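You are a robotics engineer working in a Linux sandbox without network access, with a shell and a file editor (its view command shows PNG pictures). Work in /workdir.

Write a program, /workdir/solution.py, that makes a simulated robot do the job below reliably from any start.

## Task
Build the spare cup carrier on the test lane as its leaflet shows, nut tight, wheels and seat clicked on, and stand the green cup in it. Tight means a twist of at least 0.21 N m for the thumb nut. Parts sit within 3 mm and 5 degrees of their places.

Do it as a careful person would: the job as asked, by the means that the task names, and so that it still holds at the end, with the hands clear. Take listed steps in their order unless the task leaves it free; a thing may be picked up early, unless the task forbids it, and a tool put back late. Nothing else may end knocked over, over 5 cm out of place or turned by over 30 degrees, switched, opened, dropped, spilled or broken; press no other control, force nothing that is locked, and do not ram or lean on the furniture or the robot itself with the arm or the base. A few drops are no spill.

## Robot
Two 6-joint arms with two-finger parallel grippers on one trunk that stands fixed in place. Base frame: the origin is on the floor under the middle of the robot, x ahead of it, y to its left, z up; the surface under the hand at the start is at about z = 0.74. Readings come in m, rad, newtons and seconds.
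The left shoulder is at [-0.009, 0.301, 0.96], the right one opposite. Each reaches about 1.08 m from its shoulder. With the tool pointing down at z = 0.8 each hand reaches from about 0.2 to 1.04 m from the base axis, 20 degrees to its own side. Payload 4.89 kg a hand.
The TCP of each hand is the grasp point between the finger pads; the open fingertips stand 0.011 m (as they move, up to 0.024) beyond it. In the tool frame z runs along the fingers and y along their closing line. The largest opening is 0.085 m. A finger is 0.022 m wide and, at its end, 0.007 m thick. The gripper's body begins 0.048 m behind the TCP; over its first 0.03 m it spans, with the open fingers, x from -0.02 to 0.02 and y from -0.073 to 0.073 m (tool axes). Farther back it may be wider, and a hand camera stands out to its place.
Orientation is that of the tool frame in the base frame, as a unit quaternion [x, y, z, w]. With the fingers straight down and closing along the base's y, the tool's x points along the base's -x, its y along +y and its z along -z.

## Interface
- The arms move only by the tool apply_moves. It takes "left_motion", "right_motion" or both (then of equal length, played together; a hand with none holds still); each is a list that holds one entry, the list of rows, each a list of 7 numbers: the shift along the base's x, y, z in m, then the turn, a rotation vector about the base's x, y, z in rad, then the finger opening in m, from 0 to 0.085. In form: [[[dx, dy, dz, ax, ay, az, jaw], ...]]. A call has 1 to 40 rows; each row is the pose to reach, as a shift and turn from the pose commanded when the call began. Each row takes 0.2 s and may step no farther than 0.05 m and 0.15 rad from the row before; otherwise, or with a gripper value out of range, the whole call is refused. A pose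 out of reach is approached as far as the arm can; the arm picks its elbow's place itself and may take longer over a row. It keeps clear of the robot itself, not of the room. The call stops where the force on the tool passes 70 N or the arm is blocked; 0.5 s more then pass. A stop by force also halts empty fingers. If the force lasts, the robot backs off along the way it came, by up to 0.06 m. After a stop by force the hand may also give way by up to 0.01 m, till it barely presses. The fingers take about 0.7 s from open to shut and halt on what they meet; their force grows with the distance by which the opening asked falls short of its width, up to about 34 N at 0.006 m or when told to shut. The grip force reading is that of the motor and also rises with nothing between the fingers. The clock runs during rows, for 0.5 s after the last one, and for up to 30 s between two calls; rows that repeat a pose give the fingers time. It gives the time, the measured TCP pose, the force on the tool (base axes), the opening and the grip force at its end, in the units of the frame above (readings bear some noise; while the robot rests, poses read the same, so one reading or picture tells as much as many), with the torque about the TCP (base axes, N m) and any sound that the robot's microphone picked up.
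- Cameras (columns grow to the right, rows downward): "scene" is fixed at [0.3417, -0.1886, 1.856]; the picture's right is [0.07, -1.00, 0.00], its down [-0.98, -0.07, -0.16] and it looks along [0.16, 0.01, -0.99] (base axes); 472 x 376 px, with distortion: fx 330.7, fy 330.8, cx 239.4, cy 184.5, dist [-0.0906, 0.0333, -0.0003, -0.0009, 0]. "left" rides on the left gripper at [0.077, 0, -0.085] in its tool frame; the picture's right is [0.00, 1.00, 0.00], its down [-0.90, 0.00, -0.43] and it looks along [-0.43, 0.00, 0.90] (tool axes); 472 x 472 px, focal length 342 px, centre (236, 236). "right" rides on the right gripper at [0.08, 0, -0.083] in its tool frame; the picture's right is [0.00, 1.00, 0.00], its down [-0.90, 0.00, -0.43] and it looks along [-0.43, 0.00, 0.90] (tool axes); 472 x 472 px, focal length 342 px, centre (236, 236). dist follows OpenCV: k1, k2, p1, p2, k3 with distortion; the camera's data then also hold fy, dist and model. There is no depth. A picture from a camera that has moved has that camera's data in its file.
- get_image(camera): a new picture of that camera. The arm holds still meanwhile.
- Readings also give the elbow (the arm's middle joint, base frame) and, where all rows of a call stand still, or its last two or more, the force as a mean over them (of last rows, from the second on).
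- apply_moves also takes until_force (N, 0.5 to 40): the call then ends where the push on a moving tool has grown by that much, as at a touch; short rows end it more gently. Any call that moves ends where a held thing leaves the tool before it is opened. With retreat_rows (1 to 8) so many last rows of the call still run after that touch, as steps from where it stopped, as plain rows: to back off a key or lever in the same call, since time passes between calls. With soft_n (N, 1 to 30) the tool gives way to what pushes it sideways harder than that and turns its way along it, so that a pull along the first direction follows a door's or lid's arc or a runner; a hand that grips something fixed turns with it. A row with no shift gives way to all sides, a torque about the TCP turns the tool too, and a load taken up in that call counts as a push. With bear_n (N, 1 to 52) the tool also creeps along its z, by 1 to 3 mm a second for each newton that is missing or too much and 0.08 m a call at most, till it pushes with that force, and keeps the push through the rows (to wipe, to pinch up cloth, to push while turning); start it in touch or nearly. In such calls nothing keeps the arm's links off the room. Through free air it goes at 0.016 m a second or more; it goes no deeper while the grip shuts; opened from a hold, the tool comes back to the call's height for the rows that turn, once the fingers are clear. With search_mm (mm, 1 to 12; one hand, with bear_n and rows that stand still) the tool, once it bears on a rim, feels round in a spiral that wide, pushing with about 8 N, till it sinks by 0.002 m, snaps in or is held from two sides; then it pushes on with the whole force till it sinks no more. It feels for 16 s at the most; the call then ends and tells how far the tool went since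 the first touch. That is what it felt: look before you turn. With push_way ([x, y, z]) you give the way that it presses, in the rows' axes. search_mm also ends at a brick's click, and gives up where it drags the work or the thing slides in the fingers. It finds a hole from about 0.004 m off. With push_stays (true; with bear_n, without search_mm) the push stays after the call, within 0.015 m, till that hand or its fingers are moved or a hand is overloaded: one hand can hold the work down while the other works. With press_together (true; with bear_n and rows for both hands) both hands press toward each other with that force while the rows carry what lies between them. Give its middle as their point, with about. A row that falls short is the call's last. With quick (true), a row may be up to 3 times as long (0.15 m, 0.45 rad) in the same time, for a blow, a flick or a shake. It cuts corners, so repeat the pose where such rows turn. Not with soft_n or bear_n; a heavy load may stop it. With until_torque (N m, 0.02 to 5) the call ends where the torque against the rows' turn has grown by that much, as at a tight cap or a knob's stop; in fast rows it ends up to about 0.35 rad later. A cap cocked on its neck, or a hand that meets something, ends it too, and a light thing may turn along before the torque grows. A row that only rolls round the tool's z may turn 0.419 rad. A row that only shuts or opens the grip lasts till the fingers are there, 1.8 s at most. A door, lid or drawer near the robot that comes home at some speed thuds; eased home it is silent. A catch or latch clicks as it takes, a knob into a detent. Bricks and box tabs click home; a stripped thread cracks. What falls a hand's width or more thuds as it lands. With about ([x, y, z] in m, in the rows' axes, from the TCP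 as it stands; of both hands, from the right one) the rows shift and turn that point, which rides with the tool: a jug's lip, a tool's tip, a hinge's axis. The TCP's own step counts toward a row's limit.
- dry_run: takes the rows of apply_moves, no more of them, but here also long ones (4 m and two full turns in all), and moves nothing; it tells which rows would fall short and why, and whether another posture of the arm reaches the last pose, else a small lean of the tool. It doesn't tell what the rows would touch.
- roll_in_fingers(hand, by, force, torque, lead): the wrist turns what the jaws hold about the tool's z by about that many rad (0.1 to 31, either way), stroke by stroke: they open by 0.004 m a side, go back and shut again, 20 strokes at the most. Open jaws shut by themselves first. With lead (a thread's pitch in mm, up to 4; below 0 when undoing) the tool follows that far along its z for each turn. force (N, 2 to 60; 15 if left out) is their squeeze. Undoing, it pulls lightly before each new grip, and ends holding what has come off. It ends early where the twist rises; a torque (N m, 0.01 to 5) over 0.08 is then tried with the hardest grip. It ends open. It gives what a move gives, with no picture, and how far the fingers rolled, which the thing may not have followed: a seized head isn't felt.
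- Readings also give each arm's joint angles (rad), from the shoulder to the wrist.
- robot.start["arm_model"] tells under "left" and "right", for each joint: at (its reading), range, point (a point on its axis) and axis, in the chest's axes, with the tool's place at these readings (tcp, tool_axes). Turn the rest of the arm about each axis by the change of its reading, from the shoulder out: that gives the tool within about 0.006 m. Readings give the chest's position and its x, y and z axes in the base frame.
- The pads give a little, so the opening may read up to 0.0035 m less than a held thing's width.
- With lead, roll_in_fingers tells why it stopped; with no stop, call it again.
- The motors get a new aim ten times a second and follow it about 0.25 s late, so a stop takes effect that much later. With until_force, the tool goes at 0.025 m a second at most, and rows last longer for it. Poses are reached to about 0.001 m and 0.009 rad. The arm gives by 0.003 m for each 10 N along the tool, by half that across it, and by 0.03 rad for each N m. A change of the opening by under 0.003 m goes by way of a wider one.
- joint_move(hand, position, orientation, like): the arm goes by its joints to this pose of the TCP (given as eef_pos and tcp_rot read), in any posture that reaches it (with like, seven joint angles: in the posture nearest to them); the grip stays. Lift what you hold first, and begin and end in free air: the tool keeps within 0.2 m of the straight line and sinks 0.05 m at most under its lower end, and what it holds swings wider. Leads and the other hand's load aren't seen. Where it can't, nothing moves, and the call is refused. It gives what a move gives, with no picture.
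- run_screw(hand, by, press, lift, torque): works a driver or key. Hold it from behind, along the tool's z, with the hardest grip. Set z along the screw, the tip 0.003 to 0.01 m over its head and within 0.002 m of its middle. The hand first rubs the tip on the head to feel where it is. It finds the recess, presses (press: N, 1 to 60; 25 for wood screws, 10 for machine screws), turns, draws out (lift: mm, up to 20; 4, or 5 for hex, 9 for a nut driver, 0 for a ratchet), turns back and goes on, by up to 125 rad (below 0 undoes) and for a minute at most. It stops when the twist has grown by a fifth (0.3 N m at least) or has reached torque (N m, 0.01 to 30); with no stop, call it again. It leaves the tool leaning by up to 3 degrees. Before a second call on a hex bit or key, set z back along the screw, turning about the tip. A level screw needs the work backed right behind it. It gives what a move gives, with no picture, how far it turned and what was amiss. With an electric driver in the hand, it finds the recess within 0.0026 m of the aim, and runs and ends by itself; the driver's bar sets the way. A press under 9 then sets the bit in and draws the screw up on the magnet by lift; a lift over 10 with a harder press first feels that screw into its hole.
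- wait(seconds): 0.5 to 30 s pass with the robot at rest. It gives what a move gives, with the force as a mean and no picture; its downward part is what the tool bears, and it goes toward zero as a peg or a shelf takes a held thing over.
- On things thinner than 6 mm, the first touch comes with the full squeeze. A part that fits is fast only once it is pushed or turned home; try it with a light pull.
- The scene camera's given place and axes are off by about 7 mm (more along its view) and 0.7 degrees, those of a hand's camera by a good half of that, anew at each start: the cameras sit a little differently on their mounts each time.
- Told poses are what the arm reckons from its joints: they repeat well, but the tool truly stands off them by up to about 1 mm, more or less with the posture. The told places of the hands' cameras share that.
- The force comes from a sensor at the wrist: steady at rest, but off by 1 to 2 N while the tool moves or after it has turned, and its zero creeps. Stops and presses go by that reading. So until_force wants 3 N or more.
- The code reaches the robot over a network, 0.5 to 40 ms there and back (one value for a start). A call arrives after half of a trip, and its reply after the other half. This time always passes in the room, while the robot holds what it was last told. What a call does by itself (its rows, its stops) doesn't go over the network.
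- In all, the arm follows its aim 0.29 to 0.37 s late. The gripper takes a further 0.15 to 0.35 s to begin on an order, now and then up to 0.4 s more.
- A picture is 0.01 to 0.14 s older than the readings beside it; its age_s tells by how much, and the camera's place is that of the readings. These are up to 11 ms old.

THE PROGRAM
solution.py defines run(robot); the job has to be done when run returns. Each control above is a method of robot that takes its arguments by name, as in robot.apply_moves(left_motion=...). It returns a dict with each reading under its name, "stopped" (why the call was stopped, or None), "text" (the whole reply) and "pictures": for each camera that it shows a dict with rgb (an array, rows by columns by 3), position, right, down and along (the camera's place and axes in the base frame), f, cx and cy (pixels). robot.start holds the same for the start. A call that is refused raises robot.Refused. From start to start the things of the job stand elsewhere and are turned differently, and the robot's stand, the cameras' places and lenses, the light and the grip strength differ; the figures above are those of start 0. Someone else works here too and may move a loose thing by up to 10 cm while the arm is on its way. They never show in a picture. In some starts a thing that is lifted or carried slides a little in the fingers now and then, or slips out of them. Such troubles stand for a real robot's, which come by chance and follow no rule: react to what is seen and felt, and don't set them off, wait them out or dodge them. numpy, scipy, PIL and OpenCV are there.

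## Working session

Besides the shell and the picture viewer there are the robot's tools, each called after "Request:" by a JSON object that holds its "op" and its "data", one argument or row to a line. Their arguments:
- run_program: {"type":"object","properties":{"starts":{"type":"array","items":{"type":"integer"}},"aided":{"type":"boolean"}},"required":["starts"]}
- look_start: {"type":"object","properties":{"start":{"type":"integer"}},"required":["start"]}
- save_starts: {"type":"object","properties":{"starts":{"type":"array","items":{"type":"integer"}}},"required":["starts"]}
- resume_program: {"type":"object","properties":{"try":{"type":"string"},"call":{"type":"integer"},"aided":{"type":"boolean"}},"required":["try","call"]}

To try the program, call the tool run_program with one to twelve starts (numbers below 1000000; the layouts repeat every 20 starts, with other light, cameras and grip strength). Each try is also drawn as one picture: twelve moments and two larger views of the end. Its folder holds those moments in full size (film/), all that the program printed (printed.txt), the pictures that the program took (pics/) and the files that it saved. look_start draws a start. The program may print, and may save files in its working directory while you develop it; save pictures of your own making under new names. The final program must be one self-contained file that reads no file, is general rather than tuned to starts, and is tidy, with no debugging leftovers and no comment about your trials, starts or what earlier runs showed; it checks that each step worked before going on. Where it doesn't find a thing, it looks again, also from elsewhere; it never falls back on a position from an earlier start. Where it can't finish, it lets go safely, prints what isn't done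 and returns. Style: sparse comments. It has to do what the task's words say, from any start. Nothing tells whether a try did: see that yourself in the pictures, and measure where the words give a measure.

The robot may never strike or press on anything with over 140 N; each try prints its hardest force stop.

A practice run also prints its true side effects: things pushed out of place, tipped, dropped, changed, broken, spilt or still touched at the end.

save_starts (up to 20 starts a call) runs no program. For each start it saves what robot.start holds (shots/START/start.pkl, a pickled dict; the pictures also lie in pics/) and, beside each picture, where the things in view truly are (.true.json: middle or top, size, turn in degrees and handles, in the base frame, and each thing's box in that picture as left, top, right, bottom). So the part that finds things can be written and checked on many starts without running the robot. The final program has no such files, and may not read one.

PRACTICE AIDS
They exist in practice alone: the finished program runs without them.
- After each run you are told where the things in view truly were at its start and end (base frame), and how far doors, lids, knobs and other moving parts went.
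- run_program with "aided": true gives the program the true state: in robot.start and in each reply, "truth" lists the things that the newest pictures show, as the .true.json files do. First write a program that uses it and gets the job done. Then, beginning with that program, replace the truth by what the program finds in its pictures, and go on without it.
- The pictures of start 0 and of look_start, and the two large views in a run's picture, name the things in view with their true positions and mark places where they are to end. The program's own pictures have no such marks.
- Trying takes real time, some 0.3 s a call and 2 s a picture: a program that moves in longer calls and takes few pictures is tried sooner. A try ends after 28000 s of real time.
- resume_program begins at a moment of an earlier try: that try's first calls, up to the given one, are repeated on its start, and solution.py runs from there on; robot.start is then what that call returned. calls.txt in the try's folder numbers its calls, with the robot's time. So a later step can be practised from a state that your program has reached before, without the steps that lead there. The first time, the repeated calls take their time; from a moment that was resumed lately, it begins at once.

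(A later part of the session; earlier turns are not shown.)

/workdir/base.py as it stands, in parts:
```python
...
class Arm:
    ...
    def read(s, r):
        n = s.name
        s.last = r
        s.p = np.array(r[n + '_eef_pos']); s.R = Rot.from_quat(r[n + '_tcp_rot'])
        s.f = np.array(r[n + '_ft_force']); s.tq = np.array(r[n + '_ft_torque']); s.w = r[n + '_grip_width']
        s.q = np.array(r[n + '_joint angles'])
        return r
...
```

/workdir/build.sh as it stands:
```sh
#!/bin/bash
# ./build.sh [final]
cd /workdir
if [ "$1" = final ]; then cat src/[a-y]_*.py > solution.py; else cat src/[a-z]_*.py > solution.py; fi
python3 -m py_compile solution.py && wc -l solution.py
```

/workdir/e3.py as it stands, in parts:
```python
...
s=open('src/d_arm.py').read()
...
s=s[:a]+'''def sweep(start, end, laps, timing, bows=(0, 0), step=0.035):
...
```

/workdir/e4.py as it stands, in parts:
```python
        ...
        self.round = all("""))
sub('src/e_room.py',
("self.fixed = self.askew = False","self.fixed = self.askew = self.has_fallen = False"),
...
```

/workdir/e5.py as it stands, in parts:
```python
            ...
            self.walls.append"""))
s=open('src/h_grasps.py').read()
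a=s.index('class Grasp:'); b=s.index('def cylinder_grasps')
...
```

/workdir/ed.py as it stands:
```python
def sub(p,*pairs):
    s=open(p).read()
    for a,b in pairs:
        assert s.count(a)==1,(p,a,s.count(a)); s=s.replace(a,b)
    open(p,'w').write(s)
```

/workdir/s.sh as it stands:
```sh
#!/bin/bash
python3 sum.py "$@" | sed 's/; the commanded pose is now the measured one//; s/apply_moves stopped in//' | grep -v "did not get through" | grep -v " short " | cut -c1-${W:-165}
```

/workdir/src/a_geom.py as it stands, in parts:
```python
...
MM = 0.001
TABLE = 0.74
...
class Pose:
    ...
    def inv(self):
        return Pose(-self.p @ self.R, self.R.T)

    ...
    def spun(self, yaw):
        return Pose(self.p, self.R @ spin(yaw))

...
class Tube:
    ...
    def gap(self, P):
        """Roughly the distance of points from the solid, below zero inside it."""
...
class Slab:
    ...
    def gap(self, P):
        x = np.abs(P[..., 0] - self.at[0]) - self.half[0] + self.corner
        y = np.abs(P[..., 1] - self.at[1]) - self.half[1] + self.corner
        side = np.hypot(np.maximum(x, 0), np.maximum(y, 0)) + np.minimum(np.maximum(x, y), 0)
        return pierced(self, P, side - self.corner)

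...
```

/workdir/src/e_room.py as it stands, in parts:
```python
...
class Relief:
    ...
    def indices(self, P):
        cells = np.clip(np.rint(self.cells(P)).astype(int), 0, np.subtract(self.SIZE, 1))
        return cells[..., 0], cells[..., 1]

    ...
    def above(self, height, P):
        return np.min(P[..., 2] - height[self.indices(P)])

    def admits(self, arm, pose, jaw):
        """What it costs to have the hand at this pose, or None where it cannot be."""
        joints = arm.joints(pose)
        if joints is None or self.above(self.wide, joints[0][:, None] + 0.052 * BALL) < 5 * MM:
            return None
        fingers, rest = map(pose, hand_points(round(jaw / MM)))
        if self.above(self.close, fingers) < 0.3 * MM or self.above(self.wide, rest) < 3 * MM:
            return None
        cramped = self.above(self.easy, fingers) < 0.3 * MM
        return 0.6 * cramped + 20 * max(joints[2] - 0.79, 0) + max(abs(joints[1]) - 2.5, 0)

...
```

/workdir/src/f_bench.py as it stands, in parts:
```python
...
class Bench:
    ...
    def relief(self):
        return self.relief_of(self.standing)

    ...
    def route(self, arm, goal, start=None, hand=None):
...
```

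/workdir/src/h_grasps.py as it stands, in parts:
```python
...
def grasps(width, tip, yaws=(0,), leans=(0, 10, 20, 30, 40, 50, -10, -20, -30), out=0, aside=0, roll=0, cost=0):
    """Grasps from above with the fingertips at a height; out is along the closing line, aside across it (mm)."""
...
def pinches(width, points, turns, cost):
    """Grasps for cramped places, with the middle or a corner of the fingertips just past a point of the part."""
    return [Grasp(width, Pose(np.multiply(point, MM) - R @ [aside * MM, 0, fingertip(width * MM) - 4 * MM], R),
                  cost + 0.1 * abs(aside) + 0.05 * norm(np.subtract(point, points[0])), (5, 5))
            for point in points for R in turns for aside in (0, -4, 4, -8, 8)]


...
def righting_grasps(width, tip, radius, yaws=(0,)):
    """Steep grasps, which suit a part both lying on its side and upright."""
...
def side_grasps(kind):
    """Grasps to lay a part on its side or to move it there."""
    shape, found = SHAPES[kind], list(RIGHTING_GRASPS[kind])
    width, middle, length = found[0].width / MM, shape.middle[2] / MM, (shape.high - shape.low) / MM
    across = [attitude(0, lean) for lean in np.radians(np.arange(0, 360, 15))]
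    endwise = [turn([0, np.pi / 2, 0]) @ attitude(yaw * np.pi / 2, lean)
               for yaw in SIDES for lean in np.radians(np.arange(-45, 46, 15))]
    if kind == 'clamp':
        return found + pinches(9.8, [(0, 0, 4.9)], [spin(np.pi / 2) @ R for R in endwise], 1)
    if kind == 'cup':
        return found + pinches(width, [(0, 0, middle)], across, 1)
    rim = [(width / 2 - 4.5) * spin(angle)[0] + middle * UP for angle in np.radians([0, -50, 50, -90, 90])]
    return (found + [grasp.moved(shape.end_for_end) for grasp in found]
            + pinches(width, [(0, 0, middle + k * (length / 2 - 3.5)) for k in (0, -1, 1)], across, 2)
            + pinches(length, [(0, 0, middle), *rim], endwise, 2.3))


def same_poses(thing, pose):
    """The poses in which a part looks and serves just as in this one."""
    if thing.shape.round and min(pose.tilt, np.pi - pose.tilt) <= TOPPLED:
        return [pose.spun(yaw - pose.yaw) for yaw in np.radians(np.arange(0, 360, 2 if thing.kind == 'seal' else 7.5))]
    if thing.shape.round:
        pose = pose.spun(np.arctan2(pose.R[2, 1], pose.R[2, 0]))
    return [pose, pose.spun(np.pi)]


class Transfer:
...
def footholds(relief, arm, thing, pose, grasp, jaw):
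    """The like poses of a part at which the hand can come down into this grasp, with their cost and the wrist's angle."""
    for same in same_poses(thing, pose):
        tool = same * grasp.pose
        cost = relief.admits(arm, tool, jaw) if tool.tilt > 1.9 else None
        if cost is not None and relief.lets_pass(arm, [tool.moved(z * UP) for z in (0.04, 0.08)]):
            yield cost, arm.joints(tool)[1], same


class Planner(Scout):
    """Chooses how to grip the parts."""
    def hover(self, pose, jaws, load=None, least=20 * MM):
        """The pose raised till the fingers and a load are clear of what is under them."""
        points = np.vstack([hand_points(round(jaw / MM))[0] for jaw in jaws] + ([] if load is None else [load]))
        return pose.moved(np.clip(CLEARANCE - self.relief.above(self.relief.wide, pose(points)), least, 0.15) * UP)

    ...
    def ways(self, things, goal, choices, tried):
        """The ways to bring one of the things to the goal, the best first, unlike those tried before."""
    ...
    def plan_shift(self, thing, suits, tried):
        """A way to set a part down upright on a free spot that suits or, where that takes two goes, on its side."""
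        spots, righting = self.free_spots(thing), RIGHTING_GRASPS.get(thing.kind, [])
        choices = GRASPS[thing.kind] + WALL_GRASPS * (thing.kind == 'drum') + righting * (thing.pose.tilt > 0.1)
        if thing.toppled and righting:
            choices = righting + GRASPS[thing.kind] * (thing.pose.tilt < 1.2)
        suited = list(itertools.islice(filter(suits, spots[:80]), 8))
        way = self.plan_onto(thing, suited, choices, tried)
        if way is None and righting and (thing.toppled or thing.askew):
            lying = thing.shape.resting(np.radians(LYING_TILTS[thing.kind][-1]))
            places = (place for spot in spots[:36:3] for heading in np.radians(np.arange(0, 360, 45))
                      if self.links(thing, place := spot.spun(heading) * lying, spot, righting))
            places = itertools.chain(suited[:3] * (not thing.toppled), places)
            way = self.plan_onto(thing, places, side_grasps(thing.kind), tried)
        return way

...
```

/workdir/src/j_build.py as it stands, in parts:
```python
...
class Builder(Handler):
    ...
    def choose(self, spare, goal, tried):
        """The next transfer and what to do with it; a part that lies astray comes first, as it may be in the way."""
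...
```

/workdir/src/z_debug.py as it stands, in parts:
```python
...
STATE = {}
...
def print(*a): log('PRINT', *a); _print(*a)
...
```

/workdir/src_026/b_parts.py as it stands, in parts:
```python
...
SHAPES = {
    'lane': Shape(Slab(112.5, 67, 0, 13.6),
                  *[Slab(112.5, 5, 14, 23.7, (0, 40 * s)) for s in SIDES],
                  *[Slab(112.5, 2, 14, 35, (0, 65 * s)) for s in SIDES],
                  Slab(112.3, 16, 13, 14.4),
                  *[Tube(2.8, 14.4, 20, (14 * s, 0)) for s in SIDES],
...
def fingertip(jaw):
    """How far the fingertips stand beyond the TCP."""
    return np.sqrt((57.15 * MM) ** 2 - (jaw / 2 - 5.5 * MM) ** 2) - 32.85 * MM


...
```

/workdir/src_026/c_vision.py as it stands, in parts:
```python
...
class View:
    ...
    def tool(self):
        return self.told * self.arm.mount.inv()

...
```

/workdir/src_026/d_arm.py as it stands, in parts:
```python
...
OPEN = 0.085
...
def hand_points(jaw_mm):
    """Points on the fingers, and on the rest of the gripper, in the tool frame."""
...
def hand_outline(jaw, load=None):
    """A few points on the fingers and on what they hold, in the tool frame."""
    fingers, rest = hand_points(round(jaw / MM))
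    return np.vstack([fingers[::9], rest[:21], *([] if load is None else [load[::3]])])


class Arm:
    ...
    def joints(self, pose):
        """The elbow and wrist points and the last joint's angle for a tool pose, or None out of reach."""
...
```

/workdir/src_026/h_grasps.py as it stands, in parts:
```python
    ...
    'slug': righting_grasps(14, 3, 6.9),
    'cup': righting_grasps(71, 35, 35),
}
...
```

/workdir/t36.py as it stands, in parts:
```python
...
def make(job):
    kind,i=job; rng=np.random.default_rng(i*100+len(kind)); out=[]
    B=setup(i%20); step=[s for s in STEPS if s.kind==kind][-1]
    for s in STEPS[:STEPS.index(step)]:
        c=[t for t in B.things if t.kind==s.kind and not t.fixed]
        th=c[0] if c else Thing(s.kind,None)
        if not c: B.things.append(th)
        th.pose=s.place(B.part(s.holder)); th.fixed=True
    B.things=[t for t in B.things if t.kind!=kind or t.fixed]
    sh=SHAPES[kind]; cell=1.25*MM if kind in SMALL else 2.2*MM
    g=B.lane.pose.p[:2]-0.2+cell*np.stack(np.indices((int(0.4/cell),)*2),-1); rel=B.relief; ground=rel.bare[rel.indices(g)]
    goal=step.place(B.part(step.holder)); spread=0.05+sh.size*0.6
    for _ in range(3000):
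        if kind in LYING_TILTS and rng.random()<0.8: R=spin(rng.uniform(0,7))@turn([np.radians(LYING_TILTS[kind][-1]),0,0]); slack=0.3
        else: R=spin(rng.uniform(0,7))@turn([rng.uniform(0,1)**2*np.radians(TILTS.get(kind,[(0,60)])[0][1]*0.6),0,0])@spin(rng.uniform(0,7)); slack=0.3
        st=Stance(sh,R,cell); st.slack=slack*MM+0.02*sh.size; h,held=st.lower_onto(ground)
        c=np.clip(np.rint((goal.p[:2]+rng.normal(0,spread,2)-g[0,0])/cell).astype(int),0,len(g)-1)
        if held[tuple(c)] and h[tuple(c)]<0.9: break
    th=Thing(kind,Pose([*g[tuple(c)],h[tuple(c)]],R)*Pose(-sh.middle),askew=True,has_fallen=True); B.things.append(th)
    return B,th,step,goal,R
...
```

```bash
cd /workdir && python3 - <<'E'
from ed import *
sub('src/h_grasps.py',
("""    if thing.shape.round:
        pose = pose.spun(np.arctan2(pose.R[2, 1], pose.R[2, 0]))
    return [pose, pose.spun(np.pi)]
""","""    if thing.shape.round:
        level = np.arctan2(pose.R[2, 1], pose.R[2, 0])
        return [pose.spun(level + yaw) for yaw in np.radians([0, 180, -18, 18, 162, 198])]
    return [pose, pose.spun(np.pi)]
"""),
("            yield cost, arm.joints(tool)[1], same","            yield cost + 3 * abs(tool.R[2, 1]) * thing.toppled, arm.joints(tool)[1], same"),
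("filter(suits, spots[:80]), 8))","filter(suits, spots[:80]), 25))"),
("('cup': righting_grasps(71, 35, 35) + grasps(5, 86, leans=(35, 50, 60), out=39.6, roll=7, cost=0.3),"[1:],"'cup': righting_grasps(71, 35, 35),"))
E
cat > t37.py <<'E'
from t36 import *
B,th,step,goal,R=make((sys.argv[1],int(sys.argv[2])))
print(B.lane.pose.p)
ch=side_grasps(th.kind)
n=0
for g in ch:
    for a in B.arms:
        n+=len(list(footholds(B.relief,a,th,th.pose,g,g.wide)))
print(n)
c=B.relief.indices(th.middle); h=B.relief.close[c[0]-120:c[0]+120,c[1]-120:c[1]+120]
Image.fromarray(np.uint8(np.clip((h[::-1,::-1]-TABLE)*2500,0,255))).resize((480,480)).save('m1.png')
E
OMP_NUM_THREADS=1 python3 t37.py nut 2; OMP_NUM_THREADS=1 timeout 500 python3 t36.py cup 0 12
```

```text
[ 0.832 -0.09   0.74 ]
5
cup 0 at [ 33. -46. 134.] tilt 82 axis 5: r8>8/2.4(82) FAIL 11s
cup 1 at [-171.   71.   55.] tilt 5 axis -48: in:l8>12/0.4 1s
cup 2 at [117. -46.  37.] tilt 82 axis -79: FAIL 5s
cup 3 at [-108.   33.   58.] tilt 11 axis -47: in:r6>7/0.0 1s
cup 4 at [-28.  22. 134.] tilt 82 axis -74: FAIL 5s
cup 5 at [-55. 101.  72.] tilt 82 axis 167: FAIL 8s
cup 6 at [-22. -15. 134.] tilt 82 axis 63: FAIL 5s
cup 7 at [  0.  29. 134.] tilt 82 axis -138: FAIL 4s
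cup 8 at [-20. -17. 134.] tilt 82 axis -3: FAIL 7s
cup 9 at [-141.   97.   53.] tilt 0 axis 9: in:r7>7/0.6 2s
cup 10 at [-92. 139.  54.] tilt 3 axis -167: in:r9>7/0.6 3s
cup 11 at [-13.  -9. 134.] tilt 82 axis 63: FAIL 4s
```

View /workdir/m1.png

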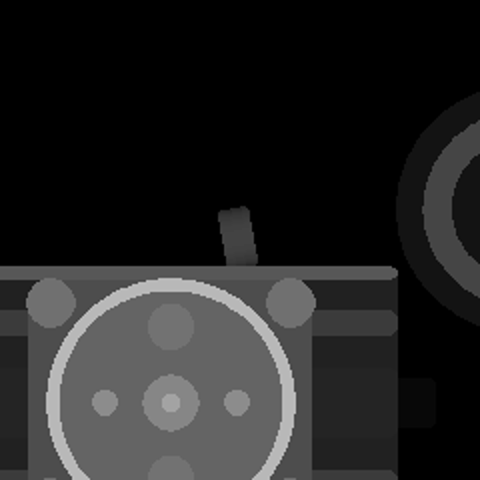

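```bash
cd /workdir && cat > t37.py <<'E'
from t36 import *
B,th,step,goal,R=make((sys.argv[1],int(sys.argv[2])))
o=Planner.plan
cnt=[0]
def plan(s,things,goal,choices,tried=()):
    w=list(itertools.islice(s.ways(things,goal,choices,tried),40)); r=o(s,things,goal,choices,tried); cnt[0]+=1
    if w or cnt[0]%20==0:
        det=''
        if w and not r:
            way=w[0]; arm,grasp=way.arm,way.grasp; load = grasp.pose.inv()(way.thing.shape.points)
            fetch = s.hover(way.start * grasp.pose, [grasp.width]); bring = s.hover(way.goal * grasp.pose, [grasp.width, OPEN], load)
            det=[bool(x) for x in (s.route(arm, bring, fetch, hand_outline(grasp.wide, load)),s.route(arm, bring, arm.home, hand_outline(OPEN)),s.route(arm, fetch, bring, hand_outline(grasp.wide)))],arm.side,fetch.p,fetch.R[:,2]
        print(cnt[0],(goal.p*1000).round(),round(goal.tilt,2),len(choices),len(w),bool(r),det)
    return r
Planner.plan=plan
for _ in range(2):
    w,g=B.choose([th],goal,[])
    print(w and (w.goal.p,w.goal.tilt,g))
    if not w: break
    th.pose=w.goal
E
OMP_NUM_THREADS=1 python3 t37.py nut 2 | head -12; OMP_NUM_THREADS=1 python3 t37.py cup 0 | head -20
```

```text
2 [ 692. -157.  753.] 1.57 5 5 True 
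(array([ 0.692 , -0.1572,  0.7535]), 1.5707963267948966, False)
4 [ 692. -210.  740.] 0.0 8 16 True 
(array([ 0.692, -0.21 ,  0.74 ]), 3.332000937312528e-08, False)
2 [ 360. -120.  770.] 1.43 2 4 True 
(array([ 0.3598, -0.12  ,  0.7699]), 1.4311699866353502, False)
None
```

```bash
cd /workdir && python3 - <<'E'
from ed import *
sub('src/e_room.py',
('''    def admits(self, arm, pose, jaw):
        """What it costs to have the hand at this pose, or None where it cannot be."""
''','''    def admits(self, arm, pose, jaw, snug=False):
        """What it costs to have the hand at this pose, or None where it cannot be; snug allows a small margin."""
'''),
("""        if self.above(self.close, fingers) < 0.3 * MM or self.above(self.wide, rest) < 3 * MM:
            return None
        cramped = self.above(self.easy, fingers) < 0.3 * MM
        return 0.6 * cramped +""","""        if self.above(self.close, fingers) < 0.3 * MM:
            return None
        cramped, hemmed = self.above(self.easy, fingers) < 0.3 * MM, self.above(self.wide, rest) < 3 * MM
        if hemmed and (not snug or self.above(self.easy, rest) < MM):
            return None
        return 0.6 * cramped + 2.5 * hemmed +"""))
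sub('src/h_grasps.py',
("relief.admits(arm, tool, jaw) if","relief.admits(arm, tool, jaw, thing.has_fallen and pose is thing.pose) if"),
("""    'cup': righting_grasps(71, 35, 35),
""","""    'cup': grasps(70, 30, leans=(62, 67, 70), aside=3),
"""))
E
cat > t38.py <<'E'
from dev import *
sh=SHAPES['cup']
for tip in (20,25,30,40):
  for lean in (62,67,70):
    for aside in (0,3,5):
        g=grasps(70,tip,leans=[lean],aside=aside)[0]
        f,r=hand_points(85); sk=g.pose.inv()(sh.skin)
        pad=sk[(abs(sk[:,0])<0.011)&(sk[:,2]<fingertip(0.07))&(sk[:,2]>fingertip(0.07)-0.037)]
        k=abs(pad[:,1]).argmax()
        print(tip,lean,aside,'width',round(abs(pad[k,1])*2000,1),'at x',round(pad[k,0]*1000),'depth',round((fingertip(.07)-pad[k,2])*1000),'gap rest',round(sh.gap(g.pose(r)).min()*1000,1),'fingers',round(sh.gap(g.pose(f)).min()*1000,1), 'axis at mid', ((g.pose.inv()([0,0,(tip+10)*MM])-[0,0,fingertip(.07)])*1000).round())
E
python3 t38.py
```

```text
20 62 0 width 70.6 at x 11 depth 8 gap rest 4.0 fingers 7.2 axis at mid [-2.  0. -3.]
20 62 3 width 70.6 at x 11 depth 8 gap rest 7.0 fingers 7.4 axis at mid [-0.  0. -1.]
20 62 5 width 69.4 at x 10 depth 1 gap rest 9.0 fingers 7.6 axis at mid [1. 0. 1.]
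20 67 0 width 70.6 at x 11 depth 7 gap rest 9.1 fingers 7.4 axis at mid [-1.  0. -3.]
20 67 3 width 69.4 at x 10 depth 1 gap rest 12.1 fingers 7.5 axis at mid [-0.  0. -0.]
20 67 5 width 69.4 at x 10 depth 0 gap rest 14.1 fingers 7.6 axis at mid [1. 0. 2.]
20 70 0 width 70.6 at x 11 depth 7 gap rest 12.1 fingers 7.4 axis at mid [-1.  0. -2.]
20 70 3 width 69.4 at x 9 depth 0 gap rest 15.1 fingers 7.5 axis at mid [-0.  0.  0.]
20 70 5 width 69.4 at x 9 depth 0 gap rest 17.1 fingers 7.7 axis at mid [0. 0. 2.]
25 62 0 width 71.4 at x 10 depth 7 gap rest 3.4 fingers 6.6 axis at mid [-2.  0. -3.]
25 62 3 width 71.4 at x 10 depth 5 gap rest 6.4 fingers 6.8 axis at mid [-0.  0. -1.]
25 62 5 width 71.4 at x 11 depth 4 gap rest 8.4 fingers 6.9 axis at mid [1. 0. 1.]
25 67 0 width 71.4 at x 11 depth 5 gap rest 8.5 fingers 6.7 axis at mid [-1.  0. -3.]
25 67 3 width 71.4 at x 10 depth 4 gap rest 11.5 fingers 6.9 axis at mid [-0.  0. -0.]
25 67 5 width 71.4 at x 11 depth 3 gap rest 13.5 fingers 7.0 axis at mid [1. 0. 2.]
25 70 0 width 71.4 at x 11 depth 4 gap rest 11.4 fingers 6.8 axis at mid [-1.  0. -2.]
25 70 3 width 71.4 at x 10 depth 3 gap rest 14.4 fingers 6.9 axis at mid [-0.  0.  0.]
25 70 5 width 71.4 at x 11 depth 2 gap rest 16.4 fingers 7.0 axis at mid [0. 0. 2.]
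30 62 0 width 73.4 at x 11 depth 10 gap rest 2.8 fingers 5.9 axis at mid [-2.  0. -3.]
30 62 3 width 72.6 at x 10 depth 4 gap rest 5.8 fingers 6.1 axis at mid [-0.  0. -1.]
30 62 5 width 72.6 at x 11 depth 4 gap rest 7.8 fingers 6.3 axis at mid [1. 0. 1.]
30 67 0 width 72.6 at x 11 depth 5 gap rest 7.9 fingers 6.1 axis at mid [-1.  0. -3.]
30 67 3 width 72.6 at x 11 depth 3 gap rest 10.9 fingers 6.3 axis at mid [-0.  0. -0.]
30 67 5 width 72.6 at x 11 depth 3 gap rest 12.9 fingers 6.3 axis at mid [1. 0. 2.]
30 70 0 width 72.6 at x 11 depth 4 gap rest 10.8 fingers 6.1 axis at mid [-1.  0. -2.]
30 70 3 width 72.6 at x 11 depth 2 gap rest 13.8 fingers 6.3 axis at mid [-0.  0.  0.]
30 70 5 width 72.6 at x 11 depth 2 gap rest 15.8 fingers 6.4 axis at mid [0. 0. 2.]
40 62 0 width 75.4 at x 10 depth 8 gap rest 1.5 fingers 4.7 axis at mid [-2.  0. -3.]
40 62 3 width 75.4 at x 11 depth 6 gap rest 4.5 fingers 4.9 axis at mid [-0.  0. -1.]
40 62 5 width 75.4 at x 11 depth 6 gap rest 5.9 fingers 5.0 axis at mid [1. 0. 1.]
40 67 0 width 75.4 at x 10 depth 6 gap rest 6.6 fingers 4.8 axis at mid [-1.  0. -3.]
40 67 3 width 75.4 at x 11 depth 5 gap rest 9.6 fingers 5.0 axis at mid [-0.  0. -0.]
40 67 5 width 74.6 at x 10 depth 0 gap rest 9.8 fingers 5.1 axis at mid [1. 0. 2.]
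40 70 0 width 75.4 at x 11 depth 5 gap rest 9.5 fingers 4.9 axis at mid [-1.  0. -2.]
40 70 3 width 75.4 at x 11 depth 4 gap rest 12.3 fingers 5.0 axis at mid [-0.  0.  0.]
40 70 5 width 74.6 at x 9 depth 0 gap rest 12.3 fingers 5.1 axis at mid [0. 0. 2.]
```

```bash
cd /workdir && python3 - <<'E'
from ed import *
sub('src/h_grasps.py',
("grasps(70, 30, leans=(62, 67, 70), aside=3)","grasps(70.5, 22, leans=(62, 67, 70))"),
("pinches(width, [(0, 0, middle)], across, 1)","pinches(width, [(0, 0, 35)], across, 1)"))
s=open('t36.py').read()
s=s.replace("spread=0.05+sh.size*0.6","spread=0.05+sh.size*(2 if kind=='cup' else 0.6)").replace("h[tuple(c)]<0.9","h[tuple(c)]<0.83")
open('t36.py','w').write(s)
E
OMP_NUM_THREADS=1 timeout 560 python3 t36.py cup 0 14;  OMP_NUM_THREADS=1 timeout 300 python3 t36.py nut,weight,slug,wheel 6 20 | grep "FAIL\|[0-9][0-9]s"
```

```text
cup 0 at [-200.  -35.   37.] tilt 82 axis 84: r12>70/2.1(0) in:r7>7/0.6 5s
cup 1 at [ 101. -187.   37.] tilt 82 axis -0: r26>62/6.2(0) in:r7>7/0.6 5s
cup 2 at [145. 196.  37.] tilt 82 axis 48: r38>38/4.4(82) l12>70/2.5(0) in:l7>7/0.6 7s
cup 3 at [-136.   38.   37.] tilt 82 axis 77: r12>70/2.1(0) in:r7>7/0.6 5s
cup 4 at [-156.    5.   37.] tilt 82 axis 36: r12>70/2.5(0) in:r7>7/0.6 6s
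cup 5 at [-176.  -31.   37.] tilt 82 axis 9: l12>70/2.0(0) in:l7>7/0.6 5s
cup 6 at [-200.  -35.   37.] tilt 82 axis -71: r12>70/2.0(0) in:r7>7/0.6 6s
cup 7 at [ 163. -182.   37.] tilt 82 axis -89: r12>70/2.2(0) in:r7>7/0.6 3s
cup 8 at [-174.  -26.   37.] tilt 82 axis 150: r12>70/2.0(0) in:r7>7/0.6 3s
cup 9 at [-149.   46.   37.] tilt 82 axis -174: r12>70/2.0(0) in:r7>7/0.6 5s
cup 10 at [-200.  -61.   37.] tilt 82 axis 13: l15>67/4.5(0) in:l7>7/0.6 7s
cup 11 at [-171.  -50.   37.] tilt 82 axis -151: r12>70/2.0(0) in:r7>7/0.6 5s
cup 12 at [-200.  196.   37.] tilt 82 axis 42: l12>70/2.0(0) in:l7>7/0.6 5s
cup 13 at [-200.   35.   37.] tilt 82 axis -35: r12>70/2.1(0) in:r7>7/0.6 3s
weight 10 at [-25. -70.  43.] tilt 90 axis 44: FAIL 9s
weight 15 at [-29.  24.  53.] tilt 90 axis -77: FAIL 18s
```

```bash
cd /workdir && cat > debug_cfg.py <<'E'
STATE['rng'] = np.random.default_rng(int(abs(STATE['P'].start['left_eef_pos'][0] + STATE['P'].start['right_eef_pos'][1] * 3) * 1e6))
STATE['chance'] = dict(clamp=0.35, sled=0.35, wheel=0.15, seal=0.35, drum=0.35, nut=0.45, weight=0.3, slug=0.3, seat=0.5, cup=0.7)
E
./build.sh; cat sum.py
```

```text
2076 solution.py
import sys,re,glob
for d in sorted(sum([glob.glob('/workdir/runs/'+a+'*') for a in sys.argv[1:]],[]),key=lambda d:(len(d),d)):
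    try: L=open(d+'/log.txt').read().split('\n')
    except FileNotFoundError: print(d,'no log'); continue
    print('==',d.split('/')[-1],sum('STEP' in l for l in L),'steps',sum('PRESS 12' in l for l in L),'searches'); step=''; pend=None
    for i,l in enumerate(L):
        if 'STEP' in l: step=l.split()[-1]; continue
        show=any(k in l for k in ('PRINT','TRUTH','short','Error','Trouble','FOUND','SHIFT')) and 'is built' not in l
        if '!!' in l and 'snap' not in l and 'torque asked' not in l: show=True
        m=re.search(r'lower gap (\S+) (\w+)',l)
        if m and (abs(float(m[1]))>2.4 or m[2]=='free') and not any('PRESS' in x for x in L[i+1:i+4]): show=True
        m=re.search(r'PRESS (\d+).* gap (\S+) (\d+)s',l)
        if m and (abs(float(m[2]))>2 or m[1]!='12' or int(m[3])>12): show=True
        m=re.search(r'hold \w+ (\S+) d \[(.*?)\] rot \[(.*?)\]',l)
        if m and (float(m[1])<0.25 or max(abs(float(x)) for x in m[2].split())>1.6 or max(abs(float(x)) for x in m[3].split())>2.5): show=True
        m=re.search(r'measure \w+ \[(.*?)\] rise (\S+) d \[(.*?)\]',l)
        if m and (min(map(float,m[1].split()))<0.27 or abs(float(m[2]))>3 or max(abs(float(x)) for x in m[3].split())>3): show=True
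        if show: print(' ',step,re.sub(r'\s+',' ',l).replace('[ ','[').replace(' ]',']')[:170])
```

Request:
{"op": "run_program", "data": {
  "starts": [40,41,42,43,44,45],
  "aided": true
}}

```text
start 40: the program ran to its end; ended at 922 s after 458 calls; force stops 0; side effects: none; picture: runs/027_start40/film.png
truly, at the start (base frame, m): belt clamp middle [0.518, -0.437, 0.761], turned 54.0 degrees; carrier sled middle [0.383, 0.128, 0.761], turned -124.0 degrees; drum seal middle [0.723, -0.013, 0.752], turned -83.0 degrees; carrier drum middle [0.74, 0.245, 0.759], turned -139.0 degrees; ballast weight middle [0.496, -0.138, 0.751], turned -125.0 degrees; sensor slug middle [0.595, -0.409, 0.753], turned 137.0 degrees; ballast weight middle [0.429, -0.435, 0.751], turned 8.0 degrees; sensor slug middle [0.359, -0.475, 0.753], turned 48.0 degrees; test cup middle [0.704, -0.361, 0.793], turned 147.0 degrees; guide wheel middle [0.866, -0.394, 0.747], turned -52.0 degrees; guide wheel middle [0.392, -0.042, 0.747], turned 163.0 degrees; guide wheel middle [0.713, -0.475, 0.747], turned 23.0 degrees; guide wheel middle [0.819, -0.353, 0.747], turned -7.0 degrees; thumb nut middle [0.445, -0.27, 0.747], turned 50.0 degrees; cup seat middle [0.712, -0.187, 0.754], turned 93.0 degrees; seal rest middle [0.723, -0.013, 0.745], turned -83.0 degrees
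truly, at the end (base frame, m): carrier sled middle [0.583, -0.09, 0.785], turned -88.0 degrees; drum seal middle [0.723, -0.013, 0.752], turned -83.0 degrees; carrier drum middle [0.74, 0.245, 0.759], turned -139.0 degrees; ballast weight middle [0.496, -0.138, 0.751], turned -125.0 degrees; sensor slug middle [0.595, -0.409, 0.753], turned 137.0 degrees; ballast weight middle [0.429, -0.435, 0.751], turned 8.0 degrees; sensor slug middle [0.359, -0.475, 0.753], turned 48.0 degrees; test cup middle [0.704, -0.361, 0.793], turned 147.0 degrees; guide wheel middle [0.53, -0.032, 0.779], turned -12.0 degrees; guide wheel middle [0.428, -0.019, 0.747], turned 172.0 degrees; guide wheel middle [0.713, -0.475, 0.747], turned 23.0 degrees; guide wheel middle [0.819, -0.353, 0.747], turned -7.0 degrees; thumb nut middle [0.445, -0.27, 0.747], turned 50.0 degrees; cup seat middle [0.712, -0.187, 0.754], turned 93.0 degrees; orange valve cap middle [0.512, 0.42, 0.756], turned 90.0 degrees; yellow valve cap middle [0.512, 0.48, 0.756], turned 90.0 degrees
synthetic drop
the wheel is not where it was seen
synthetic drop
the wheel does not take hold, so it will be turned over
the wheel is not where it was seen
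the wheel does not take hold, so it will be turned over
the left arm did not get through (out of reach)
the left arm did not get through (out of reach)
the left arm did not get through (out of reach)
the left arm did not get through (out of reach)
the wheel is not where it was seen
the left arm did not get through (out of reach)
the left arm did not get through (out of reach)
the left arm did not get through (out of reach)
the left arm did not get through (out of reach)
the left arm did not get through (out of reach)
stopped: the wheel cannot be set down
not done: wheel, wheel, wheel, seal, drum, nut, weight, weight, slug, slug, seat, cup
calls 458 sim 922 cpu 251 MB 661

start 41: the program ran to its end; ended at 2496 s after 994 calls; force stops 0; side effects: none; picture: runs/027_start41/film.png
truly, at the start (base frame, m): belt clamp middle [0.422, -0.422, 0.761], turned -164.0 degrees; carrier sled middle [0.63, 0.077, 0.761], turned 51.0 degrees; drum seal middle [0.808, -0.09, 0.752], turned -88.0 degrees; carrier drum middle [0.868, 0.167, 0.759], turned 1.0 degrees; ballast weight middle [0.583, -0.361, 0.751], turned -28.0 degrees; sensor slug middle [0.588, -0.538, 0.753], turned -20.0 degrees; ballast weight middle [0.982, -0.435, 0.751], turned 115.0 degrees; sensor slug middle [0.52, -0.337, 0.753], turned -76.0 degrees; test cup middle [0.885, -0.434, 0.793], turned -99.0 degrees; guide wheel middle [0.525, -0.147, 0.747], turned -72.0 degrees; guide wheel middle [0.766, -0.406, 0.747], turned -107.0 degrees; guide wheel middle [0.606, -0.295, 0.747], turned -139.0 degrees; guide wheel middle [0.836, -0.541, 0.747], turned -165.0 degrees; thumb nut middle [0.663, -0.498, 0.747], turned -59.0 degrees; cup seat middle [0.822, -0.245, 0.754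], turned 90.0 degrees; orange valve cap middle [0.612, 0.37, 0.756], turned 90.0 degrees
truly, at the end (base frame, m): carrier sled middle [0.681, -0.14, 0.785], turned 90.0 degrees; carrier drum middle [0.681, -0.14, 0.795], turned -88.0 degrees; test cup middle [0.679, -0.585, 0.776], turned 119.0 degrees; guide wheel middle [0.631, -0.2, 0.779], turned -80.0 degrees; guide wheel middle [0.731, -0.08, 0.779], turned -78.0 degrees; guide wheel middle [0.731, -0.2, 0.779], turned -132.0 degrees; guide wheel middle [0.631, -0.08, 0.779], turned 75.0 degrees; cup seat middle [0.681, -0.14, 0.823], turned 95.0 degrees; orange valve cap middle [0.612, 0.37, 0.756], turned 90.0 degrees; yellow valve cap middle [0.612, 0.43, 0.756], turned 90.0 degrees; red valve cap middle [0.612, 0.49, 0.756], turned 90.0 degrees
synthetic drop
synthetic drop
synthetic drop
the right arm did not get through (stopped in row 1 (right hand): the held thing left the tool; the commanded pose is now the measured one)
synthetic drop
the weight is not where it was seen
synthetic drop
stopped: there is no way to grip the cup
not done: cup
calls 994 sim 2496 cpu 813 MB 2966

start 42: the program ran to its end; ended at 566 s after 300 calls; force stops 0; side effects: none; picture: runs/027_start42/film.png
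truly, at the start (base frame, m): belt clamp middle [0.751, -0.302, 0.761], turned 93.0 degrees; carrier sled middle [0.769, 0.156, 0.761], turned -40.0 degrees; drum seal middle [0.964, -0.092, 0.752], turned -113.0 degrees; carrier drum middle [0.941, 0.144, 0.759], turned 88.0 degrees; ballast weight middle [0.703, -0.344, 0.751], turned -166.0 degrees; sensor slug middle [0.633, -0.182, 0.753], turned 86.0 degrees; ballast weight middle [0.853, -0.423, 0.751], turned -28.0 degrees; sensor slug middle [0.748, -0.08, 0.753], turned 76.0 degrees; test cup middle [1.035, -0.445, 0.793], turned -52.0 degrees; guide wheel middle [0.697, -0.441, 0.747], turned -20.0 degrees; guide wheel middle [0.66, -0.119, 0.747], turned 52.0 degrees; guide wheel middle [0.745, -0.038, 0.747], turned -52.0 degrees; guide wheel middle [0.692, -0.166, 0.747], turned -29.0 degrees; thumb nut middle [0.895, -0.493, 0.747], turned 177.0 degrees; cup seat middle [0.929, -0.265, 0.754], turned 120.0 degrees
truly, at the end (base frame, m): belt clamp middle [0.832, -0.089, 0.775], turned 90.0 degrees; carrier sled middle [0.833, -0.089, 0.785], turned -90.0 degrees; drum seal middle [0.936, -0.132, 0.771], turned -69.0 degrees; carrier drum middle [0.941, 0.144, 0.759], turned 88.0 degrees; ballast weight middle [0.703, -0.344, 0.751], turned -166.0 degrees; sensor slug middle [0.633, -0.182, 0.753], turned 86.0 degrees; ballast weight middle [0.853, -0.423, 0.751], turned -28.0 degrees; sensor slug middle [0.748, -0.08, 0.753], turned 76.0 degrees; test cup middle [1.035, -0.445, 0.793], turned -52.0 degrees; guide wheel middle [0.883, -0.029, 0.779], turned 113.0 degrees; guide wheel middle [0.783, -0.149, 0.779], turned 45.0 degrees; guide wheel middle [0.783, -0.029, 0.779], turned -52.0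 degrees; guide wheel middle [0.883, -0.149, 0.779], turned -31.0 degrees; thumb nut middle [0.895, -0.493, 0.747], turned 177.0 degrees; cup seat middle [0.929, -0.265, 0.754], turned 120.0 degrees; seal rest middle [0.965, -0.092, 0.745], turned -114.0 degrees
synthetic drop
the wheel does not take hold, so it will be turned over
synthetic drop
stopped: not found: seal
stopped: the right arm finds no way back
not done: seal, drum, nut, weight, weight, slug, slug, seat, cup
calls 300 sim 566 cpu 122 MB 662

start 43: the program ran to its end; ended at 1279 s after 507 calls; force stops 0; side effects: none; picture: runs/027_start43/film.png
truly, at the start (base frame, m): belt clamp middle [0.479, -0.467, 0.761], turned -6.0 degrees; carrier sled middle [0.566, 0.181, 0.761], turned -172.0 degrees; drum seal middle [0.809, 0.033, 0.752], turned -120.0 degrees; carrier drum middle [0.767, 0.203, 0.759], turned -176.0 degrees; ballast weight middle [0.571, 0.025, 0.751], turned -25.0 degrees; sensor slug middle [0.91, -0.436, 0.753], turned -151.0 degrees; ballast weight middle [0.618, -0.426, 0.751], turned -49.0 degrees; sensor slug middle [0.573, -0.584, 0.753], turned 37.0 degrees; test cup middle [0.565, -0.276, 0.793], turned 53.0 degrees; guide wheel middle [0.821, -0.558, 0.747], turned -132.0 degrees; guide wheel middle [0.693, -0.407, 0.747], turned -83.0 degrees; guide wheel middle [0.669, -0.362, 0.747], turned 171.0 degrees; guide wheel middle [0.713, -0.548, 0.747], turned 84.0 degrees; thumb nut middle [0.555, -0.157, 0.747], turned 179.0 degrees; cup seat middle [0.8, -0.29, 0.754], turned 102.0 degrees; seal rest middle [0.809, 0.033, 0.745], turned -120.0 degrees
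truly, at the end (base frame, m): belt clamp middle [0.682, -0.14, 0.775], turned 91.0 degrees; carrier sled middle [0.683, -0.14, 0.785], turned 91.0 degrees; drum seal middle [0.685, -0.14, 0.775], turned 69.0 degrees; carrier drum middle [0.686, 0.01, 0.774], turned 117.0 degrees; ballast weight middle [0.571, 0.025, 0.751], turned -25.0 degrees; sensor slug middle [0.91, -0.436, 0.753], turned -151.0 degrees; ballast weight middle [0.618, -0.426, 0.751], turned -49.0 degrees; sensor slug middle [0.573, -0.584, 0.753], turned 37.0 degrees; test cup middle [0.565, -0.276, 0.793], turned 53.0 degrees; guide wheel middle [0.632, -0.081, 0.779], turned -156.0 degrees; guide wheel middle [0.634, -0.201, 0.779], turned -62.0 degrees; guide wheel middle [0.734, -0.2, 0.779], turned -173.0 degrees; guide wheel middle [0.732, -0.08, 0.779], turned 123.0 degrees; thumb nut middle [0.555, -0.157, 0.747], turned 179.0 degrees; cup seat middle [0.8, -0.29, 0.754], turned 102.0 degrees; orange valve cap middle [0.612, 0.37, 0.756], turned 90.0 degrees
synthetic drop
synthetic drop
synthetic drop
stopped: not found: drum
not done: drum, nut, weight, weight, slug, slug, seat, cup
calls 507 sim 1279 cpu 505 MB 1327

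start 44: the program ran to its end; ended at 2770 s after 934 calls; force stops 0; side effects: lc cup broken; picture: runs/027_start44/film.png
truly, at the start (base frame, m): belt clamp middle [0.625, -0.575, 0.761], turned -16.0 degrees; carrier sled middle [0.459, 0.014, 0.761], turned 83.0 degrees; drum seal middle [0.708, -0.097, 0.752], turned -91.0 degrees; carrier drum middle [0.688, 0.175, 0.759], turned 167.0 degrees; ballast weight middle [0.55, -0.346, 0.751], turned -65.0 degrees; sensor slug middle [0.382, -0.415, 0.753], turned 6.0 degrees; ballast weight middle [0.489, -0.465, 0.751], turned 162.0 degrees; sensor slug middle [0.427, -0.124, 0.753], turned -68.0 degrees; test cup middle [0.714, -0.48, 0.793], turned 19.0 degrees; guide wheel middle [0.379, -0.491, 0.747], turned -97.0 degrees; guide wheel middle [0.314, -0.518, 0.747], turned 49.0 degrees; guide wheel middle [0.527, -0.27, 0.747], turned 157.0 degrees; guide wheel middle [0.57, -0.446, 0.747], turned 121.0 degrees; thumb nut middle [0.495, -0.321, 0.747], turned -115.0 degrees; cup seat middle [0.707, -0.297, 0.754], turned 73.0 degrees; seal rest middle [0.708, -0.097, 0.745], turned -91.0 degrees
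truly, at the end (base frame, m): belt clamp middle [0.582, -0.14, 0.775], turned -89.0 degrees; carrier sled middle [0.581, -0.141, 0.785], turned 91.0 degrees; drum seal middle [0.708, -0.097, 0.752], turned -91.0 degrees; carrier drum middle [0.688, 0.175, 0.759], turned 167.0 degrees; ballast weight middle [0.55, -0.346, 0.751], turned -65.0 degrees; sensor slug middle [0.382, -0.415, 0.753], turned 6.0 degrees; ballast weight middle [0.488, -0.466, 0.751], turned 161.0 degrees; sensor slug middle [0.427, -0.124, 0.753], turned -68.0 degrees; test cup middle [0.543, -0.437, 0.776], turned 14.0 degrees; guide wheel middle [0.632, -0.2, 0.779], turned -52.0 degrees; guide wheel middle [0.532, -0.201, 0.779], turned 110.0 degrees; guide wheel middle [0.63, -0.08, 0.779], turned 173.0 degrees; thumb nut middle [0.495, -0.321, 0.747], turned -115.0 degrees; cup seat middle [0.707, -0.297, 0.754], turned 73.0 degrees; orange valve cap middle [0.512, 0.37, 0.756], turned 90.0 degrees; yellow valve cap middle [0.512, 0.43, 0.756], turned 90.0 degrees
synthetic drop
synthetic drop
the cup was missed; the fingers closed to 58 mm
the cup was missed; the fingers closed to 55 mm
stopped: not found: cup
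not done: wheel, seal, drum, nut, weight, weight, slug, slug, seat, cup
calls 934 sim 2770 cpu 1166 MB 664

start 45: the program ran to its end; ended at 1060 s after 502 calls; force stops 0; side effects: none; picture: runs/027_start45/film.png
truly, at the start (base frame, m): belt clamp middle [0.465, -0.45, 0.761], turned 118.0 degrees; carrier sled middle [0.55, 0.199, 0.761], turned -16.0 degrees; drum seal middle [0.772, 0.034, 0.752], turned -79.0 degrees; carrier drum middle [0.763, 0.298, 0.759], turned -77.0 degrees; ballast weight middle [0.733, -0.115, 0.751], turned 78.0 degrees; sensor slug middle [0.554, -0.526, 0.753], turned 118.0 degrees; ballast weight middle [0.49, -0.054, 0.751], turned -72.0 degrees; sensor slug middle [0.841, -0.344, 0.753], turned 17.0 degrees; test cup middle [0.745, -0.473, 0.793], turned -64.0 degrees; guide wheel middle [0.457, -0.138, 0.747], turned -85.0 degrees; guide wheel middle [0.574, -0.452, 0.747], turned -3.0 degrees; guide wheel middle [0.513, -0.223, 0.747], turned 6.0 degrees; guide wheel middle [0.719, -0.183, 0.747], turned -122.0 degrees; thumb nut middle [0.57, -0.332, 0.747], turned -177.0 degrees; cup seat middle [0.707, -0.298, 0.754], turned 90.0 degrees; orange valve cap middle [0.562, 0.42, 0.756], turned 90.0 degrees
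truly, at the end (base frame, m): belt clamp middle [0.632, -0.09, 0.775], turned 90.0 degrees; carrier sled middle [0.632, -0.09, 0.785], turned -91.0 degrees; carrier drum middle [0.632, -0.09, 0.795], turned -90.0 degrees; ballast weight middle [0.633, -0.123, 0.791], turned 33.0 degrees; test cup middle [0.633, -0.09, 0.872], turned -28.0 degrees; guide wheel middle [0.582, -0.15, 0.779], turned -93.0 degrees; guide wheel middle [0.682, -0.151, 0.779], turned -64.0 degrees; guide wheel middle [0.683, -0.031, 0.779], turned 20.0 degrees; guide wheel middle [0.583, -0.03, 0.779], turned -108.0 degrees; cup seat middle [0.632, -0.09, 0.823], turned 113.0 degrees; orange valve cap middle [0.562, 0.42, 0.756], turned 90.0 degrees; yellow valve cap middle [0.562, 0.48, 0.756], turned 90.0 degrees; red valve cap middle [0.562, 0.54, 0.756], turned 90.0 degrees
synthetic drop
synthetic drop
synthetic drop
the carrier is built and the cup stands in it
calls 502 sim 1060 cpu 171 MB 663
```

```bash
cd /workdir; sed -i "s/'FOUND','SHIFT')/'FOUND','SHIFT','DROP')/" sum.py; ./s.sh 027_start40 | head -70
```

```text
== 027_start40 4 steps 3 searches
  sled [93 p39 191s] DROP sled [570. -80. 816.] 3
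  sled [94 p39 193s] PRINT synthetic drop
  sled [97 p40 195s] TRUTH sled unknown [451. -61. 772.] tilt 9 off in tool [614. -77. 916.]
  sled [97 p40 195s] TRUTH wheel [382. -42. 747.] tilt 0 off [-10. 0.7 0.] in tool [614. -77. 916.]
  sled [108 p44 248s] FOUND sled [452. -62. 771.] tilt 8 cpu 116
  sled [117 p48 291s] PRINT the wheel is not where it was seen
  sled [128 p53 311s] FOUND wheel [382. -42. 747.] tilt 0 cpu 7
  wheel [166 p64 367s] DROP wheel [433. -25. 772.] 34
  wheel [167 p64 369s] PRINT synthetic drop
  wheel [170 p65 372s] TRUTH wheel [471. 5. 747.] tilt 180 off [-347.4 357.6 0.] in tool [462. 1. 915.]
  wheel [180 p69 396s] FOUND wheel [472. 6. 747.] tilt 0 cpu 5
  wheel [221 p80 475s] PRESS 12 4 d [1.9 1.05 11.49] gap -0.6 19s true [0.4 1. -1.2] tilt 180 F [3.2 3. 0.]
  wheel [223 p80 479s] PRESS 20 d [0.19 0.08 0.8] gap -1.4 3s true [0.2 0.9 -2.] tilt 180 F [3.2 2.4 1.4]
  wheel [225 p80 482s] PRESS 32 d [0.23 -0.23 3.6] gap -5.0 3s true [-1. 0.8 -4.6] tilt 180 F [0.4 0.3 2.7]
  wheel [225 p80 482s] PRINT the wheel does not take hold, so it will be turned over
  wheel [230 p81 489s] TRUTH wheel held [473. 6. 772.] tilt 179 off [0.2 0.8 5.4] in tool [-0.5 0.5 -5.4]
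  wheel [230 p81 489s] hold wheel 0.12 d [0. 0.68 -0.01] rot [-0.07 -0. -0.] w 21.1/21.8 true [-0.5 -0.2 -5.4] tilt 179
  wheel [232 p81 493s] lower gap -4.0 touch true [-0.9 -0.2 -4.7] tilt 179
  wheel [235 p81 497s] SHIFT wheel [435. -59. 751.] tilt 180 -> 90
  wheel [250 p84 527s] SHIFT wheel [413. -119. 740.] tilt 90 -> 0
  wheel [254 p85 540s] TRUTH wheel [442. -52. 751.] tilt 90 off [-0.4 7.4 0.2] in tool [404. -54. 824.]
  wheel [254 p85 540s] measure wheel [0.25] rise 0.0 d [-0.37 1.88 0.] rot [0. -0. 1.33] lane [32.52 147.48 10.75] 
  wheel [254 p85 540s] PRINT the wheel is not where it was seen
  wheel [277 p93 591s] FOUND wheel [442. -51. 751.] tilt 90 cpu 7
  wheel [277 p93 591s] SHIFT wheel [413. -119. 740.] tilt 90 -> 0
  wheel [313 p102 655s] PRESS 20 d [-0.06 -0.31 0.1] gap 0.8 4s true [-0.2 -0.5 0.2] tilt 179 F [0.9 0.6 1.]
  wheel [315 p102 658s] PRESS 32 d [-0.09 -0.18 0.3] gap 0.5 4s true [-0.4 0.8 -0.1] tilt 178 F [0.7 0. 2.9]
  wheel [315 p102 658s] PRINT the wheel does not take hold, so it will be turned over
  wheel [324 p103 673s] SHIFT wheel [435. -59. 751.] tilt 180 -> 90
  wheel [338 p106 697s] SHIFT wheel [413. -119. 740.] tilt 90 -> 0
  wheel [356 p109 736s] SHIFT wheel [413. -119. 740.] tilt 90 -> 0
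  wheel [373 p112 765s] SHIFT wheel [413. -119. 740.] tilt 90 -> 0
  wheel [390 p115 794s] SHIFT wheel [413. -119. 740.] tilt 90 -> 0
  wheel [407 p118 823s] SHIFT wheel [413. -119. 740.] tilt 90 -> 0
  wheel [409 p119 826s] TRUTH wheel [443. -67. 751.] tilt 90 off [0.6 -7.6 0.2] in tool [403. -55. 825.]
  wheel [409 p119 826s] measure wheel [0.24] rise 0.0 d [0.13 -1.95 0.] rot [0. -0. 0.74] lane [28.69 147. 10.75] 
  wheel [409 p119 826s] PRINT the wheel is not where it was seen
  wheel [432 p127 877s] FOUND wheel [443. -67. 751.] tilt 90 cpu 6
  wheel [432 p127 877s] SHIFT wheel [443. 1. 740.] tilt 90 -> 0
  wheel [453 p129 911s] PRINT stopped: the wheel cannot be set down
  wheel [458 p129 922s] PRINT not done: wheel, wheel, wheel, seal, drum, nut, weight, weight, slug, slug, seat, cup
```

```bash
cd /workdir && awk '/DROP/{f=1} f' runs/027_start44/log.txt | grep -v "measure sled\|measure lane" | cut -c1-200 | sed 's/; the commanded pose is now the measured one//' | awk '/DROP/{n++} n>=2' | head -40
```

```text
[159 p63 396s] DROP sled [491. -37. 814.] 11
[160 p63 398s] PRINT synthetic drop
[161 p63 399s] FIND sled [495. -34. 833.]
[163 p64 401s]    TRUTH sled unknown [495.  15. 783.] tilt 18 off  in tool [541. -33. 908.]
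[165 p65 405s]     candidates sled 0.58 [495.  16. 782.] tilt 19 askew room; sled 0.31 [492.  15. 781.] tilt 15 askew room; sled 0.15 [486.   7. 786.] tilt 24 askew room
[171 p68 443s]     candidates sled 0.65 [495.  16. 783.] tilt 18 askew room; sled 0.18 [486.   9. 782.] tilt 16 askew room
[171 p68 443s] FOUND sled [495.  16. 783.] tilt 18 cpu 84
[176 p70 476s]   measure clamp [0.64 0.7 ] rise -1.7 d [0.08 0.03 0.  ] rot [ 0.02 -0.01  0.01] lane [-0.41  0.21 14.4 ] 0.1
[176 p70 476s] pick sled right lean 18 cost 0.08 [495.  10. 763.]
[188 p74 492s]   hold sled 0.65 d [-0.72 -0.24  0.  ] rot [ 0.34 -0.19 -0.14] w 16.0/16.0 true [ 1.1 -0.1 -1.3] tilt 0
[190 p74 499s]   lower gap -0.8 touch true [ 1.   0.4 -0.8] tilt 0
[196 p76 506s] STEP wheel
[200 p78 512s] pick wheel right lean 0 cost 0.25 [ 379. -490.  740.]
[204 p80 516s]   measure wheel [0.77] rise 0.0 d [-0.92 -0.41  0.  ] rot [-0.  0. -0.] lane [-351.22  203.45    0.11] 
[206 p81 520s]   measure wheel [0.71 0.63] rise -0.1 d [-0.08  0.29  0.  ] rot [-0. -0.  0.] lane [-350.93  203.53    0.11] 
[212 p82 532s]   hold wheel 0.67 d [-0.01 -0.22 -0.  ] rot [-0.01  0.01  0.  ] w 22.0/22.0 true [-0.5 -1.6  0.2] tilt 0
[214 p82 536s]    !! heard: snap
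[214 p82 536s]   lower gap 0.2 touch true [-0.  -0.7 -0.4] tilt 0
[216 p82 539s] STEP wheel
[220 p84 544s] pick wheel right lean 10 cost 0.28 [ 314. -517.  740.]
[224 p86 550s]   measure wheel [0.7] rise -0.0 d [-0.77  0.17  0.  ] rot [-0.01 -0.    0.  ] lane [-378.16  268.38    0.11] 
[226 p87 552s]   measure wheel [0.7  0.66] rise 0.1 d [-0.02 -0.09  0.  ] rot [-0.01 -0.01  0.  ] lane [-378.25  268.39    0.11] 
[232 p88 564s]   hold wheel 0.64 d [-0.02 -0.11 -0.  ] rot [-0.01  0.01 -0.  ] w 21.5/21.5 true [-0.  -1.3  0.1] tilt 0
[234 p88 569s]    !! heard: snap
[234 p88 569s]   lower gap 0.4 touch true [ 0.2 -1.1 -0.2] tilt 0
[236 p88 572s] STEP wheel
[240 p90 578s] pick wheel right lean 0 cost 0.31 [ 528. -269.  740.]
[244 p92 581s]   measure wheel [0.7] rise 0.1 d [-0.3 -0.6  0. ] rot [-0. -0.  0.] lane [-130.7    54.5     0.05] 
[246 p93 584s]   measure wheel [0.6  0.65] rise -0.4 d [ 0.46 -0.48  0.  ] rot [ 0.  0. -0.] lane [-131.18   54.04    0.05] 
[252 p94 594s]   hold wheel 0.56 d [-0.01 -0.83 -0.  ] rot [-0.11  0.01  0.  ] w 21.3/21.3 true [ 0.8  1.4 -0.1] tilt 0
[254 p94 599s]    !! heard: snap
[254 p94 599s]   lower gap 0.5 touch true [ 0.7  1.7 -0.1] tilt 0
[256 p94 601s] STEP wheel
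[256 p94 601s] SHIFT cup [ 412. -259.  740.] tilt 82 -> 0
[256 p94 601s] pick cup right lean 12 cost 2.05 [ 518. -395.  770.]
[260 p96 615s]   measure cup [0.54] rise 0.6 d [-2.76  3.99  0.  ] rot [-0.01 -0.    0.27] lane [-252.14   66.28   29.97] 
[262 p97 617s]   measure cup [0.54 0.45] rise 0.2 d [-0.51  0.24  0.  ] rot [-0.1  -0.03  0.07] lane [-251.9    66.79   29.97] 
[265 p97 624s]    !! heard: crack
[266 p97 626s] PRINT the cup was missed; the fingers closed to 58 mm
[267 p97 628s] FIND cup [ 530. -441.  777.]
```

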